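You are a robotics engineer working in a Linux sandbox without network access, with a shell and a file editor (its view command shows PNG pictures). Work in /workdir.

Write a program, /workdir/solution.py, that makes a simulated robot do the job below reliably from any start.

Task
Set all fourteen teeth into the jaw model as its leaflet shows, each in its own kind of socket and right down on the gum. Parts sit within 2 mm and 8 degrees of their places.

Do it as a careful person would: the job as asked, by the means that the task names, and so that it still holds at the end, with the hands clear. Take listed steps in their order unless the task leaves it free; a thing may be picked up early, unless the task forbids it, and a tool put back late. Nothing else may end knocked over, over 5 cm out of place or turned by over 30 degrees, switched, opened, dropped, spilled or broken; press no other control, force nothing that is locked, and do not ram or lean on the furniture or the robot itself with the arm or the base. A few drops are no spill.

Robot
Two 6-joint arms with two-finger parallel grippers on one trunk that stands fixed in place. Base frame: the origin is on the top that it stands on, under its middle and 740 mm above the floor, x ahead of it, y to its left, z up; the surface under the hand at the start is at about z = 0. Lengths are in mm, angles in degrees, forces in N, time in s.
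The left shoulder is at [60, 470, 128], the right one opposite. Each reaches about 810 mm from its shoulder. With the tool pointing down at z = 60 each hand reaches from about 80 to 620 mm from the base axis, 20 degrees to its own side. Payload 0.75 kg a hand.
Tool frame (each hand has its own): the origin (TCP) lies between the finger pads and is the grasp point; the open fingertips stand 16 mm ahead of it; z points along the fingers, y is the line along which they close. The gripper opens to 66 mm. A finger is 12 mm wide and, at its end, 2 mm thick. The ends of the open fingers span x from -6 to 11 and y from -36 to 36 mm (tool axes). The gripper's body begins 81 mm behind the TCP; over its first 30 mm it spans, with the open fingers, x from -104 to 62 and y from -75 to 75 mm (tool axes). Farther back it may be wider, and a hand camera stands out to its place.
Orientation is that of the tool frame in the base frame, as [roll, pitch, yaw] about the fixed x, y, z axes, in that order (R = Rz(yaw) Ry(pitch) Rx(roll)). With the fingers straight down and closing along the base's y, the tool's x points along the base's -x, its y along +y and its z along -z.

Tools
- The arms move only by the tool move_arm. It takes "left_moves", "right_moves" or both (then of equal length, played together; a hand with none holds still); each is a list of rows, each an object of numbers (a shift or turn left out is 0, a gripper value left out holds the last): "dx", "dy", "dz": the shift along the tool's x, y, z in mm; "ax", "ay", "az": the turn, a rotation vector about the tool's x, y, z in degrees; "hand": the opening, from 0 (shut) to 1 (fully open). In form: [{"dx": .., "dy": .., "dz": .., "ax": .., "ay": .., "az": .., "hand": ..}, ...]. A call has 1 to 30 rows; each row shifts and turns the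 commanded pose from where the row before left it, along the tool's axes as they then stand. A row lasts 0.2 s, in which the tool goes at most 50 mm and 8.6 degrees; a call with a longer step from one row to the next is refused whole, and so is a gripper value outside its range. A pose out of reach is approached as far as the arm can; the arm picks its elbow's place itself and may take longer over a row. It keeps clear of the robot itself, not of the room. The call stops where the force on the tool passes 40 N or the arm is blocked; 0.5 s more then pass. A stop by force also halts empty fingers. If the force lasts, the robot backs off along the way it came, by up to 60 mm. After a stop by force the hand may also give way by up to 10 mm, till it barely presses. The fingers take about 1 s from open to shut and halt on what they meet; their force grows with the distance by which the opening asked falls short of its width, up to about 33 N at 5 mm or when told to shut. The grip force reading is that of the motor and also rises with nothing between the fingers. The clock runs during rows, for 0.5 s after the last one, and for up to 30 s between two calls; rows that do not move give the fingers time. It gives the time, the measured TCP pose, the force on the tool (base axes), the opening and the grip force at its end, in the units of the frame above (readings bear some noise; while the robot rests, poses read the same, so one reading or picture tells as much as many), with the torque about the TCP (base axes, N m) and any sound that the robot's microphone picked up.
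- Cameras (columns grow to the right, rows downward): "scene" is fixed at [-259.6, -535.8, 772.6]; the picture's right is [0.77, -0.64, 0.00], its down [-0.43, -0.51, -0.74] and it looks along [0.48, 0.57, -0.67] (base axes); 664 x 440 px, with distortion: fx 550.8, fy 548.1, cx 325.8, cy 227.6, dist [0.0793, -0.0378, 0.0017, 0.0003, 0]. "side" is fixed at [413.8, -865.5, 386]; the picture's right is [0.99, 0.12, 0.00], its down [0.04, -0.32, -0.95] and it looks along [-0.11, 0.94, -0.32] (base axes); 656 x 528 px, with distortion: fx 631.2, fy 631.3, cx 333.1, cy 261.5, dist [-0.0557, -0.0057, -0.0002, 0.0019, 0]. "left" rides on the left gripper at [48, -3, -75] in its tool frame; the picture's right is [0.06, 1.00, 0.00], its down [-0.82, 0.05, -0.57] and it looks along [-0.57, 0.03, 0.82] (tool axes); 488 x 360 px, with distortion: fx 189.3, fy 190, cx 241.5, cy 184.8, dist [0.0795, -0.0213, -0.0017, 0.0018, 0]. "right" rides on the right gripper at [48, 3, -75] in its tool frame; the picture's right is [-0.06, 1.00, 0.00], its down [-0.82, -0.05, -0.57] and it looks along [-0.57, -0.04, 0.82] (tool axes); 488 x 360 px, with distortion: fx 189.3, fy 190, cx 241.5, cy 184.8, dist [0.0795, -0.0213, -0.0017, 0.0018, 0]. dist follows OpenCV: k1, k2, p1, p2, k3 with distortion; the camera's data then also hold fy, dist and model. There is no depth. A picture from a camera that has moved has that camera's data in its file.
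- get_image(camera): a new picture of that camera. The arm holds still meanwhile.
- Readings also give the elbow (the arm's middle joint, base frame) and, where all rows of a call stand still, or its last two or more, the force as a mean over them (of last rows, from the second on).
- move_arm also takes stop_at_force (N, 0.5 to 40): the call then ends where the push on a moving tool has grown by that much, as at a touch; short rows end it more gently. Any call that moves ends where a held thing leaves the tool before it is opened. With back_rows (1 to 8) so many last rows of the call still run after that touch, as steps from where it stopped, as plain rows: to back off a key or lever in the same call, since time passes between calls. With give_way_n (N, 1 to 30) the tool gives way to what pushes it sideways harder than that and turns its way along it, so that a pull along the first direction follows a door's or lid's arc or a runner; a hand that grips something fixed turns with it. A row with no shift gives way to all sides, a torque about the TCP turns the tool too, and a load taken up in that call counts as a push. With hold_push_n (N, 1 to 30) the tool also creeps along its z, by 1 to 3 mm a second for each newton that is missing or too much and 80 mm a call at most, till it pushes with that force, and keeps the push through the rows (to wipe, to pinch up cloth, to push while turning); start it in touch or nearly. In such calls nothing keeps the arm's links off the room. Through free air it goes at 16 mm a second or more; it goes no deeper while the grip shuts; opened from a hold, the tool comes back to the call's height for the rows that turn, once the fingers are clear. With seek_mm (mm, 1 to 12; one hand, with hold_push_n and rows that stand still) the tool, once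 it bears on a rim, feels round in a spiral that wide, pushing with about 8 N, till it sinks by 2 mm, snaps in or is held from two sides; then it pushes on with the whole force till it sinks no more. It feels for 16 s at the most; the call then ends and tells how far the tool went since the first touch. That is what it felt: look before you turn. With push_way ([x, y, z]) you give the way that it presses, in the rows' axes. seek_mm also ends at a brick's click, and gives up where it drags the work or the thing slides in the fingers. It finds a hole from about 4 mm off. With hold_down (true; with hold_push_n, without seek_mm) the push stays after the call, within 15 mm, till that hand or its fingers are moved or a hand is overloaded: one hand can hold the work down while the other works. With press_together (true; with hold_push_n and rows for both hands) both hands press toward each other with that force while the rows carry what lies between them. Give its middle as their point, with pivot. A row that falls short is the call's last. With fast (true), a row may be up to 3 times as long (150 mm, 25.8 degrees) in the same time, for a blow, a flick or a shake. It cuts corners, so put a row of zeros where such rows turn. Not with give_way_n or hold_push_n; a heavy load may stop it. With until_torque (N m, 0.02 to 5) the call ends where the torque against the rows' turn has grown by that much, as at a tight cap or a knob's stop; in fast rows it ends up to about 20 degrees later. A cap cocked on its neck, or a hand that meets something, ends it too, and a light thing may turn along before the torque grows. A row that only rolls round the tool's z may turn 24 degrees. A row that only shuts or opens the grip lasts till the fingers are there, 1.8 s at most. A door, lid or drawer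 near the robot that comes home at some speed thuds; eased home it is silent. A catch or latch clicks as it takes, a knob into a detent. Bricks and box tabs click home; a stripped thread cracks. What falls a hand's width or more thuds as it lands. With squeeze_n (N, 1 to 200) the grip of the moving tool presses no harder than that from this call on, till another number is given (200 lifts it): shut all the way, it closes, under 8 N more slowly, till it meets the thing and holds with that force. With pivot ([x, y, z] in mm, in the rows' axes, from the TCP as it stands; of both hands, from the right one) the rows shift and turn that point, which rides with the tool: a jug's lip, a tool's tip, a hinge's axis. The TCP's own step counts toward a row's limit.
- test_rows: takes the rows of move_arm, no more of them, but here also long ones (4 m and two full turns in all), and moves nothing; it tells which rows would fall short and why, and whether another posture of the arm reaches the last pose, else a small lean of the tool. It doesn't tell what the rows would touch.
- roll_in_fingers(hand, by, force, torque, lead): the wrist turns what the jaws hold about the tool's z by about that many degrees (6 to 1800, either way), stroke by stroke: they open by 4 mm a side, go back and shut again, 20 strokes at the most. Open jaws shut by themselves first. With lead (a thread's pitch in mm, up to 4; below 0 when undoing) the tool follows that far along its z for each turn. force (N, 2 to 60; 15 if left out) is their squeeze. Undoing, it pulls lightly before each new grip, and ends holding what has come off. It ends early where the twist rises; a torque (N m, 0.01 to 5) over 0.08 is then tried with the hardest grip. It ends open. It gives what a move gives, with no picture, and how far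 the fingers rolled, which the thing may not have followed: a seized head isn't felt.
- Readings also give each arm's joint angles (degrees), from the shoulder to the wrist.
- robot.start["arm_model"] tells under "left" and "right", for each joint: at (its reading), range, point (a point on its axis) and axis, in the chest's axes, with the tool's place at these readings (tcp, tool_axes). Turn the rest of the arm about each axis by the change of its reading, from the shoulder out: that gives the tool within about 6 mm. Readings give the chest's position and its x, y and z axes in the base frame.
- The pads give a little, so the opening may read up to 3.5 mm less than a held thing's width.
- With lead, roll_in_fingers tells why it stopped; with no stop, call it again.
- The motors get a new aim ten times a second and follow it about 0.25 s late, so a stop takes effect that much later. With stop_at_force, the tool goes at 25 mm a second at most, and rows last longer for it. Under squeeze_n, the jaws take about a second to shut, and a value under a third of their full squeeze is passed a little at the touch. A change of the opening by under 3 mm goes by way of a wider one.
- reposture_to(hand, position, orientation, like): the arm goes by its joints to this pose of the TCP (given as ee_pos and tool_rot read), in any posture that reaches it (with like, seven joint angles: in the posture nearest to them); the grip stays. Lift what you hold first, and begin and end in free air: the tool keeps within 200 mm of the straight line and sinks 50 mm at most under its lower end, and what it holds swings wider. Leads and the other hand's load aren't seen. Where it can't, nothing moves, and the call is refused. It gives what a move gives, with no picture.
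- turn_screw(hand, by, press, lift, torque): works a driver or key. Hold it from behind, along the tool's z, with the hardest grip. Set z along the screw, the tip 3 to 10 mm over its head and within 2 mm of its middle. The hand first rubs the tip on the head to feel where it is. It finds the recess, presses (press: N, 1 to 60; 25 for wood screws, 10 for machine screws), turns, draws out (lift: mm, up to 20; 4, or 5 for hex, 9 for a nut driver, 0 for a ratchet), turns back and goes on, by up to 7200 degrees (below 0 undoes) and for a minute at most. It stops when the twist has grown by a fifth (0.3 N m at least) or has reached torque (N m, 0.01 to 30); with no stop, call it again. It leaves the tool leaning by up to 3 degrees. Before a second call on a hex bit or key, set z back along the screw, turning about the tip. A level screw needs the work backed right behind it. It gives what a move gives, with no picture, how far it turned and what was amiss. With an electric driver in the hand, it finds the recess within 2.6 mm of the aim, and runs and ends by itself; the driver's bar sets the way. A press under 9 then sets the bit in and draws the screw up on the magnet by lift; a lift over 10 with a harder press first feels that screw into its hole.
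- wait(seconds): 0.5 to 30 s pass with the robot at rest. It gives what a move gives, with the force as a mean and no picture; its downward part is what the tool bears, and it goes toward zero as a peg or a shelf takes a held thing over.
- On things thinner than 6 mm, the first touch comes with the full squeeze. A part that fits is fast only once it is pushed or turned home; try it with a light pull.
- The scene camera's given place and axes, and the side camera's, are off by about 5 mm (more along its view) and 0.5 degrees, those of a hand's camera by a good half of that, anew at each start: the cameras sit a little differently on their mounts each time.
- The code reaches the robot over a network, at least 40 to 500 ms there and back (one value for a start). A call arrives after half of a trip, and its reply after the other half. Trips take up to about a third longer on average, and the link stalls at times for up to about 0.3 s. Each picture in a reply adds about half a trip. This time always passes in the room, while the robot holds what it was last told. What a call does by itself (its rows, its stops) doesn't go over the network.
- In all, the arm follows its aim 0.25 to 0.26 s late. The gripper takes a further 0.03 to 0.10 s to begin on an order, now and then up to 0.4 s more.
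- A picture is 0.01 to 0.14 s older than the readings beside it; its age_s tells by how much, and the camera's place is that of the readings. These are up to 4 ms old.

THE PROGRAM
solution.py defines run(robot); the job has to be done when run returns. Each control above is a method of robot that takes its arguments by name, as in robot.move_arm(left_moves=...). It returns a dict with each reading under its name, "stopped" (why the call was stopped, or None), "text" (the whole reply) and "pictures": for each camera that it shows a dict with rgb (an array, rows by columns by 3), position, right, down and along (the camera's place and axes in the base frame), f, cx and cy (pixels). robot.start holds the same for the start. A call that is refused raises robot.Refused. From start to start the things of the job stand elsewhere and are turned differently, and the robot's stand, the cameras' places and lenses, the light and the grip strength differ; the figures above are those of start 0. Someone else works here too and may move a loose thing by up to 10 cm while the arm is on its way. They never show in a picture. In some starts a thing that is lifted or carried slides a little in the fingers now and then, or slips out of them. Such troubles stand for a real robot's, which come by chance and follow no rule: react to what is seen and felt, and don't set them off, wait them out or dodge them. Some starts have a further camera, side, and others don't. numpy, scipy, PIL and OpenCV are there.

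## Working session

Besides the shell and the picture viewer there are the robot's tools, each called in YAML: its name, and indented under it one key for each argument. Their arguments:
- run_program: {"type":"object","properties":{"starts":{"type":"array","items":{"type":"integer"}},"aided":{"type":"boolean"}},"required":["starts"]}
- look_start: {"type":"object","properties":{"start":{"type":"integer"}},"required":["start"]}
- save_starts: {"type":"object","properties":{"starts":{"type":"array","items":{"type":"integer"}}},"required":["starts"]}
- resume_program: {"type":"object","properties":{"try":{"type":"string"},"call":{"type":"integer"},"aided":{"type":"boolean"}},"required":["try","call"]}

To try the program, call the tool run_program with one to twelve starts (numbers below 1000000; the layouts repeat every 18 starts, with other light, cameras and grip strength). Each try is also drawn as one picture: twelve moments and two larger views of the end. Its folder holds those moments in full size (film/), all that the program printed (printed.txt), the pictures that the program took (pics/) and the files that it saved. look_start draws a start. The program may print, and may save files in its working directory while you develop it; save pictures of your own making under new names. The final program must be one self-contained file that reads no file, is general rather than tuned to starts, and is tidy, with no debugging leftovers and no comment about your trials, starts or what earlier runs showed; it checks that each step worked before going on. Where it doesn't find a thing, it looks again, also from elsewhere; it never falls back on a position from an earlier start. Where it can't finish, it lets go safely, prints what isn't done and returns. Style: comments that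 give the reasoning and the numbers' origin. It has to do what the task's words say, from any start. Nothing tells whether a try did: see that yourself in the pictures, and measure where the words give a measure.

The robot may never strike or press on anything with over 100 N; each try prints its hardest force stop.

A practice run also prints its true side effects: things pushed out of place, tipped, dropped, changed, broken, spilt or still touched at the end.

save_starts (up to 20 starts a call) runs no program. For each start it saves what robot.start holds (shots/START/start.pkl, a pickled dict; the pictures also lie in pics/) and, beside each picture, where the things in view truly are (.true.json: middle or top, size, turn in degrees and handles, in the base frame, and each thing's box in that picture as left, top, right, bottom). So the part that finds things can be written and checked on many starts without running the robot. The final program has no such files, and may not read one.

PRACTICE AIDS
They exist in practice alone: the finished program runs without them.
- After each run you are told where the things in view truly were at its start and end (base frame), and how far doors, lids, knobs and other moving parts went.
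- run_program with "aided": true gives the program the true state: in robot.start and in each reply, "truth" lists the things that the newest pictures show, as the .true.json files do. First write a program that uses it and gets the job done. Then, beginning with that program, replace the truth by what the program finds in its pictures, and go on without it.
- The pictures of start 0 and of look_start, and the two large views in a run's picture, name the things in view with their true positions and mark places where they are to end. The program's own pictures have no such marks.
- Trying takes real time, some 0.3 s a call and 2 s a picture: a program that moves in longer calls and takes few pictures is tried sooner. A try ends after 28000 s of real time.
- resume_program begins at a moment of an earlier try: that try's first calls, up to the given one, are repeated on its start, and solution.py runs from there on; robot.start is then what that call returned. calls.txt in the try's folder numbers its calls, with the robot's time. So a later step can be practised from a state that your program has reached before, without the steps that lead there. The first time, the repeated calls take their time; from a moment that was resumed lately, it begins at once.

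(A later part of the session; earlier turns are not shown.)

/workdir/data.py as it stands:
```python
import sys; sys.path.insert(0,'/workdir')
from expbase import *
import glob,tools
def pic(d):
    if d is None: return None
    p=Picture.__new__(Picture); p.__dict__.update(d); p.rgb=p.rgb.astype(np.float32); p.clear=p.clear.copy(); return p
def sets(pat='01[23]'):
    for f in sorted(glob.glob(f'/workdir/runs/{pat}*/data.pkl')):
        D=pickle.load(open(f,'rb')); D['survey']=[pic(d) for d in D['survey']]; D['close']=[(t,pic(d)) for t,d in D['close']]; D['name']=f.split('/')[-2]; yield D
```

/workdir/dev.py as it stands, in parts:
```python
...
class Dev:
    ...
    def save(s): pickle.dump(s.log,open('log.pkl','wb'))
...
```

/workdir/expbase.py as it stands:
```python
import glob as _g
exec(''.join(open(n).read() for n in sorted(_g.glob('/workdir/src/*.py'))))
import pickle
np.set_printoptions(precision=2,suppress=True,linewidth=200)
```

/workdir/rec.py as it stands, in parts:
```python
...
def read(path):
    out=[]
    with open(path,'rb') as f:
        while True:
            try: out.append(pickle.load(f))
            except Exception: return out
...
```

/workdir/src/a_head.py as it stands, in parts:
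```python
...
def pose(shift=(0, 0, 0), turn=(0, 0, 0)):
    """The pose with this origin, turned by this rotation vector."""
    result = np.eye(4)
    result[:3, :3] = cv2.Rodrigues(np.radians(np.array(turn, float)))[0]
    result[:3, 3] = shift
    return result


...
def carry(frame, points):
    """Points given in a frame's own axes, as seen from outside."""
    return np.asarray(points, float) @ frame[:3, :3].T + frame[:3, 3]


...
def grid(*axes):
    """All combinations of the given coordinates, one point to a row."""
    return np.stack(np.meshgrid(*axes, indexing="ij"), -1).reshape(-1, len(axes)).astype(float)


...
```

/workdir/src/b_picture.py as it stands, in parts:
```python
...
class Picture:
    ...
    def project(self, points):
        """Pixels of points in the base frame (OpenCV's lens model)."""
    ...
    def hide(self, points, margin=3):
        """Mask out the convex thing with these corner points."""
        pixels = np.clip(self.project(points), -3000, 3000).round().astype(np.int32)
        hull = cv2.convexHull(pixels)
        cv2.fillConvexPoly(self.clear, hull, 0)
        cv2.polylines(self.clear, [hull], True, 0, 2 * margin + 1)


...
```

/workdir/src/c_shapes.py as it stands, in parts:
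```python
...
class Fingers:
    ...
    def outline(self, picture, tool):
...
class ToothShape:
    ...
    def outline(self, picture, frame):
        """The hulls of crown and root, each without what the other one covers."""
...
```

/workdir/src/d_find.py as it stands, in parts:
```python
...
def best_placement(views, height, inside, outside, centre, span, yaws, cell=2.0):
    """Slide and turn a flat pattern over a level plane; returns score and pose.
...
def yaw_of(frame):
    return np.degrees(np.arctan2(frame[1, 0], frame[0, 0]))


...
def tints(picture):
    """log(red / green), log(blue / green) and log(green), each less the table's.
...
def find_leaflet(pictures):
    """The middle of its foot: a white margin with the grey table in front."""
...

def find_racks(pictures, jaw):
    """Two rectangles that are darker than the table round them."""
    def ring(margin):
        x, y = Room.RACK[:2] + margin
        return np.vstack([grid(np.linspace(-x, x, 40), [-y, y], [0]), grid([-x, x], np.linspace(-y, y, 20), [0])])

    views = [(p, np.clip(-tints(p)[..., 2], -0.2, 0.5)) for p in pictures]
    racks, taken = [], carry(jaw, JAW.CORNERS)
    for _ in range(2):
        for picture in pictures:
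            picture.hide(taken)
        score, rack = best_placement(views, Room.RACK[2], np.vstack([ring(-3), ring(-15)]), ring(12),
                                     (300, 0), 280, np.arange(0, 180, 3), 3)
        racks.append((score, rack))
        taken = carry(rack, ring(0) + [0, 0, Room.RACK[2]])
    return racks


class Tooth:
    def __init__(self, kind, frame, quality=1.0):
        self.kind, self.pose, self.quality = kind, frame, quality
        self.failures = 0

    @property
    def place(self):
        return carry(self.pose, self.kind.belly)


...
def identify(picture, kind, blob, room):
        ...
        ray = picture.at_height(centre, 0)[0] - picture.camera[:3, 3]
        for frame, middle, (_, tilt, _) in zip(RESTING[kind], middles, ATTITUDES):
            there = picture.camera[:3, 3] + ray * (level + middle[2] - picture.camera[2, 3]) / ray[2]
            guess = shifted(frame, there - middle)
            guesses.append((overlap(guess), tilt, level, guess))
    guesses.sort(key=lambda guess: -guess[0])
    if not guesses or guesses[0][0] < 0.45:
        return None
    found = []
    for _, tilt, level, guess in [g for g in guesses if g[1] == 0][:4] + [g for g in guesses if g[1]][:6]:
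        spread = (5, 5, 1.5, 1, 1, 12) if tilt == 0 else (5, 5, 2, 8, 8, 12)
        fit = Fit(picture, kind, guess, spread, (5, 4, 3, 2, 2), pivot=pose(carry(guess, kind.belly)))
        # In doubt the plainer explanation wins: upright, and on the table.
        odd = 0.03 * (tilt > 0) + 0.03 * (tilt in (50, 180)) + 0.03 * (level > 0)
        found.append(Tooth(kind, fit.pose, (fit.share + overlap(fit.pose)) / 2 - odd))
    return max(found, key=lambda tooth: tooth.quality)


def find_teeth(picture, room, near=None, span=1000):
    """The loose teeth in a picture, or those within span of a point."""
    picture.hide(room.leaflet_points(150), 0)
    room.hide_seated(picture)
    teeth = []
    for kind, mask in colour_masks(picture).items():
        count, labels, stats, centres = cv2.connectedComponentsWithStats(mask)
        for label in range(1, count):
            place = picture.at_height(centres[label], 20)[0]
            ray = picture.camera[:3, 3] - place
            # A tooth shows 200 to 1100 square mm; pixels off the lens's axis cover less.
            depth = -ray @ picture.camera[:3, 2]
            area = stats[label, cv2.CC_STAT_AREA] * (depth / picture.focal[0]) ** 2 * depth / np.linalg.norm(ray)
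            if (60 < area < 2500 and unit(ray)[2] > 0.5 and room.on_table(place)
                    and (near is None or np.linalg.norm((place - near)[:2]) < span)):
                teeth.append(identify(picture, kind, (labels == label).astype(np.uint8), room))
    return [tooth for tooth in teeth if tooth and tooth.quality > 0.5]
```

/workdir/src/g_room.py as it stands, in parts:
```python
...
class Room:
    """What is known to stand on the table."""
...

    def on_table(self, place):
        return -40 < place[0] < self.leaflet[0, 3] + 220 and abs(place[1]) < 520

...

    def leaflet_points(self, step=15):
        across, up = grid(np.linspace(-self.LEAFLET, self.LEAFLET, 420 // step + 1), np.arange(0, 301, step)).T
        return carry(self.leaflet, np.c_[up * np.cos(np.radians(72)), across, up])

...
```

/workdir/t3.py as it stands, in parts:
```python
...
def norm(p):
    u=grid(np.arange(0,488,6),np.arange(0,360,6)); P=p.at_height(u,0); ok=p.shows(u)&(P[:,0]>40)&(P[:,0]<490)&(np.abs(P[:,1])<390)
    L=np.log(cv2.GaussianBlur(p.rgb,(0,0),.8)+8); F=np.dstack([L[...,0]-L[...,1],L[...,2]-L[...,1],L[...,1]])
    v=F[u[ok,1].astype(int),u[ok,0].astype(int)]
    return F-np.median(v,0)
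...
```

```bash
cd /workdir; python3 - <<'E'
s=open('src/d_find.py').read()
a=s.index("def find_racks"); b=s.index("class Tooth:")
s=s[:a]+'''def find_racks(pictures, jaw):
    """Two rectangles, by the edges of their tops: their grey is much like the table's."""
    def ring(margin):
        x, y = Room.RACK[:2] + margin
        return np.vstack([grid(np.linspace(-x, x, 60), [-y, y], [0]), grid([-x, x], np.linspace(-y, y, 30), [0])])

    def edges(picture):
        slopes = np.gradient(tints(picture)[..., 2])
        return np.clip(np.hypot(*slopes) / 0.04, 0, 1)

    views = [(picture, edges(picture)) for picture in pictures]
    racks, taken = [], carry(jaw, np.vstack([JAW.CORNERS, JAW.ridge]))
    for _ in range(2):
        for picture in pictures:
            picture.hide(taken)
        score, rack = best_placement(views, Room.RACK[2], ring(0), np.vstack([ring(-8), ring(22)]),
                                     (300, 0), 280, np.arange(0, 180, 3), 3)
        racks.append((score, rack))
        taken = carry(rack, ring(0) + [0, 0, Room.RACK[2]])
    return racks


'''+s[b:]
s=s.replace("picture.hide(room.leaflet_points(150), 0)","room.hide_leaflet(picture)")
s=s.replace("odd = 0.03 * (tilt > 0) + 0.03 * (tilt in (50, 180)) + 0.03 * (level > 0)","odd = distance / 5000 * ((tilt > 0) + (tilt in (50, 180)) + (level > 0))")
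s=s.replace("    found = []\n    for _, tilt","    found, distance = [], np.linalg.norm(ray)\n    for _, tilt")
open('src/d_find.py','w').write(s)
s=open('src/g_room.py').read()
s=s.replace('''    def on_table(self''','''    def hide_leaflet(self, picture):
        """It stands like a tent, and its drawings have the teeth's colours."""
        for side in (-1, 1):
            picture.hide(carry(self.leaflet, np.vstack([grid([0, 200], [0, side * self.LEAFLET], [0]),
                                                        grid([110], [0, side * self.LEAFLET], [270])])), 1)

    def on_table(self''')
s=s.replace('''    def leaflet_points(self, step=15):
        across, up = grid(np.linspace(-self.LEAFLET, self.LEAFLET, 420 // step + 1), np.arange(0, 301, step)).T
''','''    def leaflet_points(self):
        across, up = grid(np.linspace(-self.LEAFLET, self.LEAFLET, 29), np.arange(0, 301, 15)).T
''')
open('src/g_room.py','w').write(s)
E
cat > t5.py <<'E'
from data import *
import time,copy
ims=[]; lf=[]
for D in sets():
    R=Room(D['jaw']); s,R.leaflet=find_leaflet(D['survey'])
    ps=copy.deepcopy(D['survey'])
    for p in ps: R.hide_leaflet(p)
    for p in (ps[0],ps[5],ps[10]): lf.append((p.rgb*(.5+.5*p.clear[...,None])).astype(np.uint8))
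    rs=find_racks(ps,D['jaw']); R.racks=[r for _,r in rs]
    print(D['name'],[(round(float(s),2),r[:2,3],round(yaw_of(r))) for s,r in rs],[(t['centre'],t['yaw']) for t in D['truth'] if 'rack' in t['name']])
    for t,p in D['close']:
        if not p: print('   no view',t); continue
        c=np.array(t['centre'],float); ths=[x for x in find_teeth(p,R,c,30) if t['name'].startswith(x.kind.name)]
        im=p.rgb.astype(np.uint8); u=p.project(c).round().astype(int); cut=cv2.resize(cv2.getRectSubPix(im,(80,80),tuple(map(float,u))),None,fx=3,fy=3,interpolation=cv2.INTER_CUBIC)
        if ths:
            th=max(ths,key=lambda x:x.quality); cc=carry(th.pose,(0,0,th.kind.height/2+1))
            for v in p.project(carry(th.pose,th.kind.outline(p,th.pose)[0])): cv2.circle(cut,tuple(((v-u+39.5)*3+1).round().astype(int).tolist()),1,(255,0,0),-1)
            cv2.putText(cut,f"q{th.quality:.2f} t{np.degrees(np.arccos(th.pose[2,2])):.0f}/{t['tilt']} y{(yaw_of(th.pose)-t['yaw']+90)%180-90:.0f} d{np.linalg.norm(cc-c):.0f}",(2,14),0,.5,(255,255,0))
        ims.append(cut)
tools.save('a',tools.grid(ims,8)); tools.save('b',tools.grid(lf[:12],3))
E
python3 t5.py
```

```text
012_start1 [(0.64, array([ 306., -192.]), 0), (0.46, array([309., 210.]), 0)] [([310.0, -190.0, 11.0], -90.0)]
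012_start10 [(0.54, array([306., 210.]), 0), (0.53, array([ 354., -180.]), 6)] [([310.0, 210.0, 11.0], -90.0)]
012_start11 [(0.62, array([ 306., -186.]), 0), (0.6, array([303., 213.]), 0)] [([310.0, 210.0, 11.0], -90.0)]
   no view {'name': 'premolar tooth', 'centre': [582.0, 240.0, 21.0], 'size': [20.0, 23.0, 42.0], 'yaw': -22.0, 'tilt': 0, 'foot_top_z': [0.0, 42.0]}
012_start2 [(0.71, array([ 366., -228.]), 12), (0.48, array([309., 210.]), 0)] []
012_start3 [(0.6, array([ 312., -189.]), 0), (0.49, array([309., 213.]), 0)] [([310.0, -190.0, 11.0], -90.0)]
012_start6 [(0.61, array([ 309., -189.]), 0), (0.43, array([303., 213.]), 0)] [([310.0, -190.0, 11.0], -90.0)]
012_start7 [(0.58, array([318., -90.]), 0), (0.34, array([342., 279.]), 3)] [([310.0, -90.0, 11.0], -90.0)]
012_start8 [(0.68, array([ 324., -195.]), 24), (0.59, array([312., 210.]), 0)] [([321.0, -194.0, 11.0], -67.0)]
```

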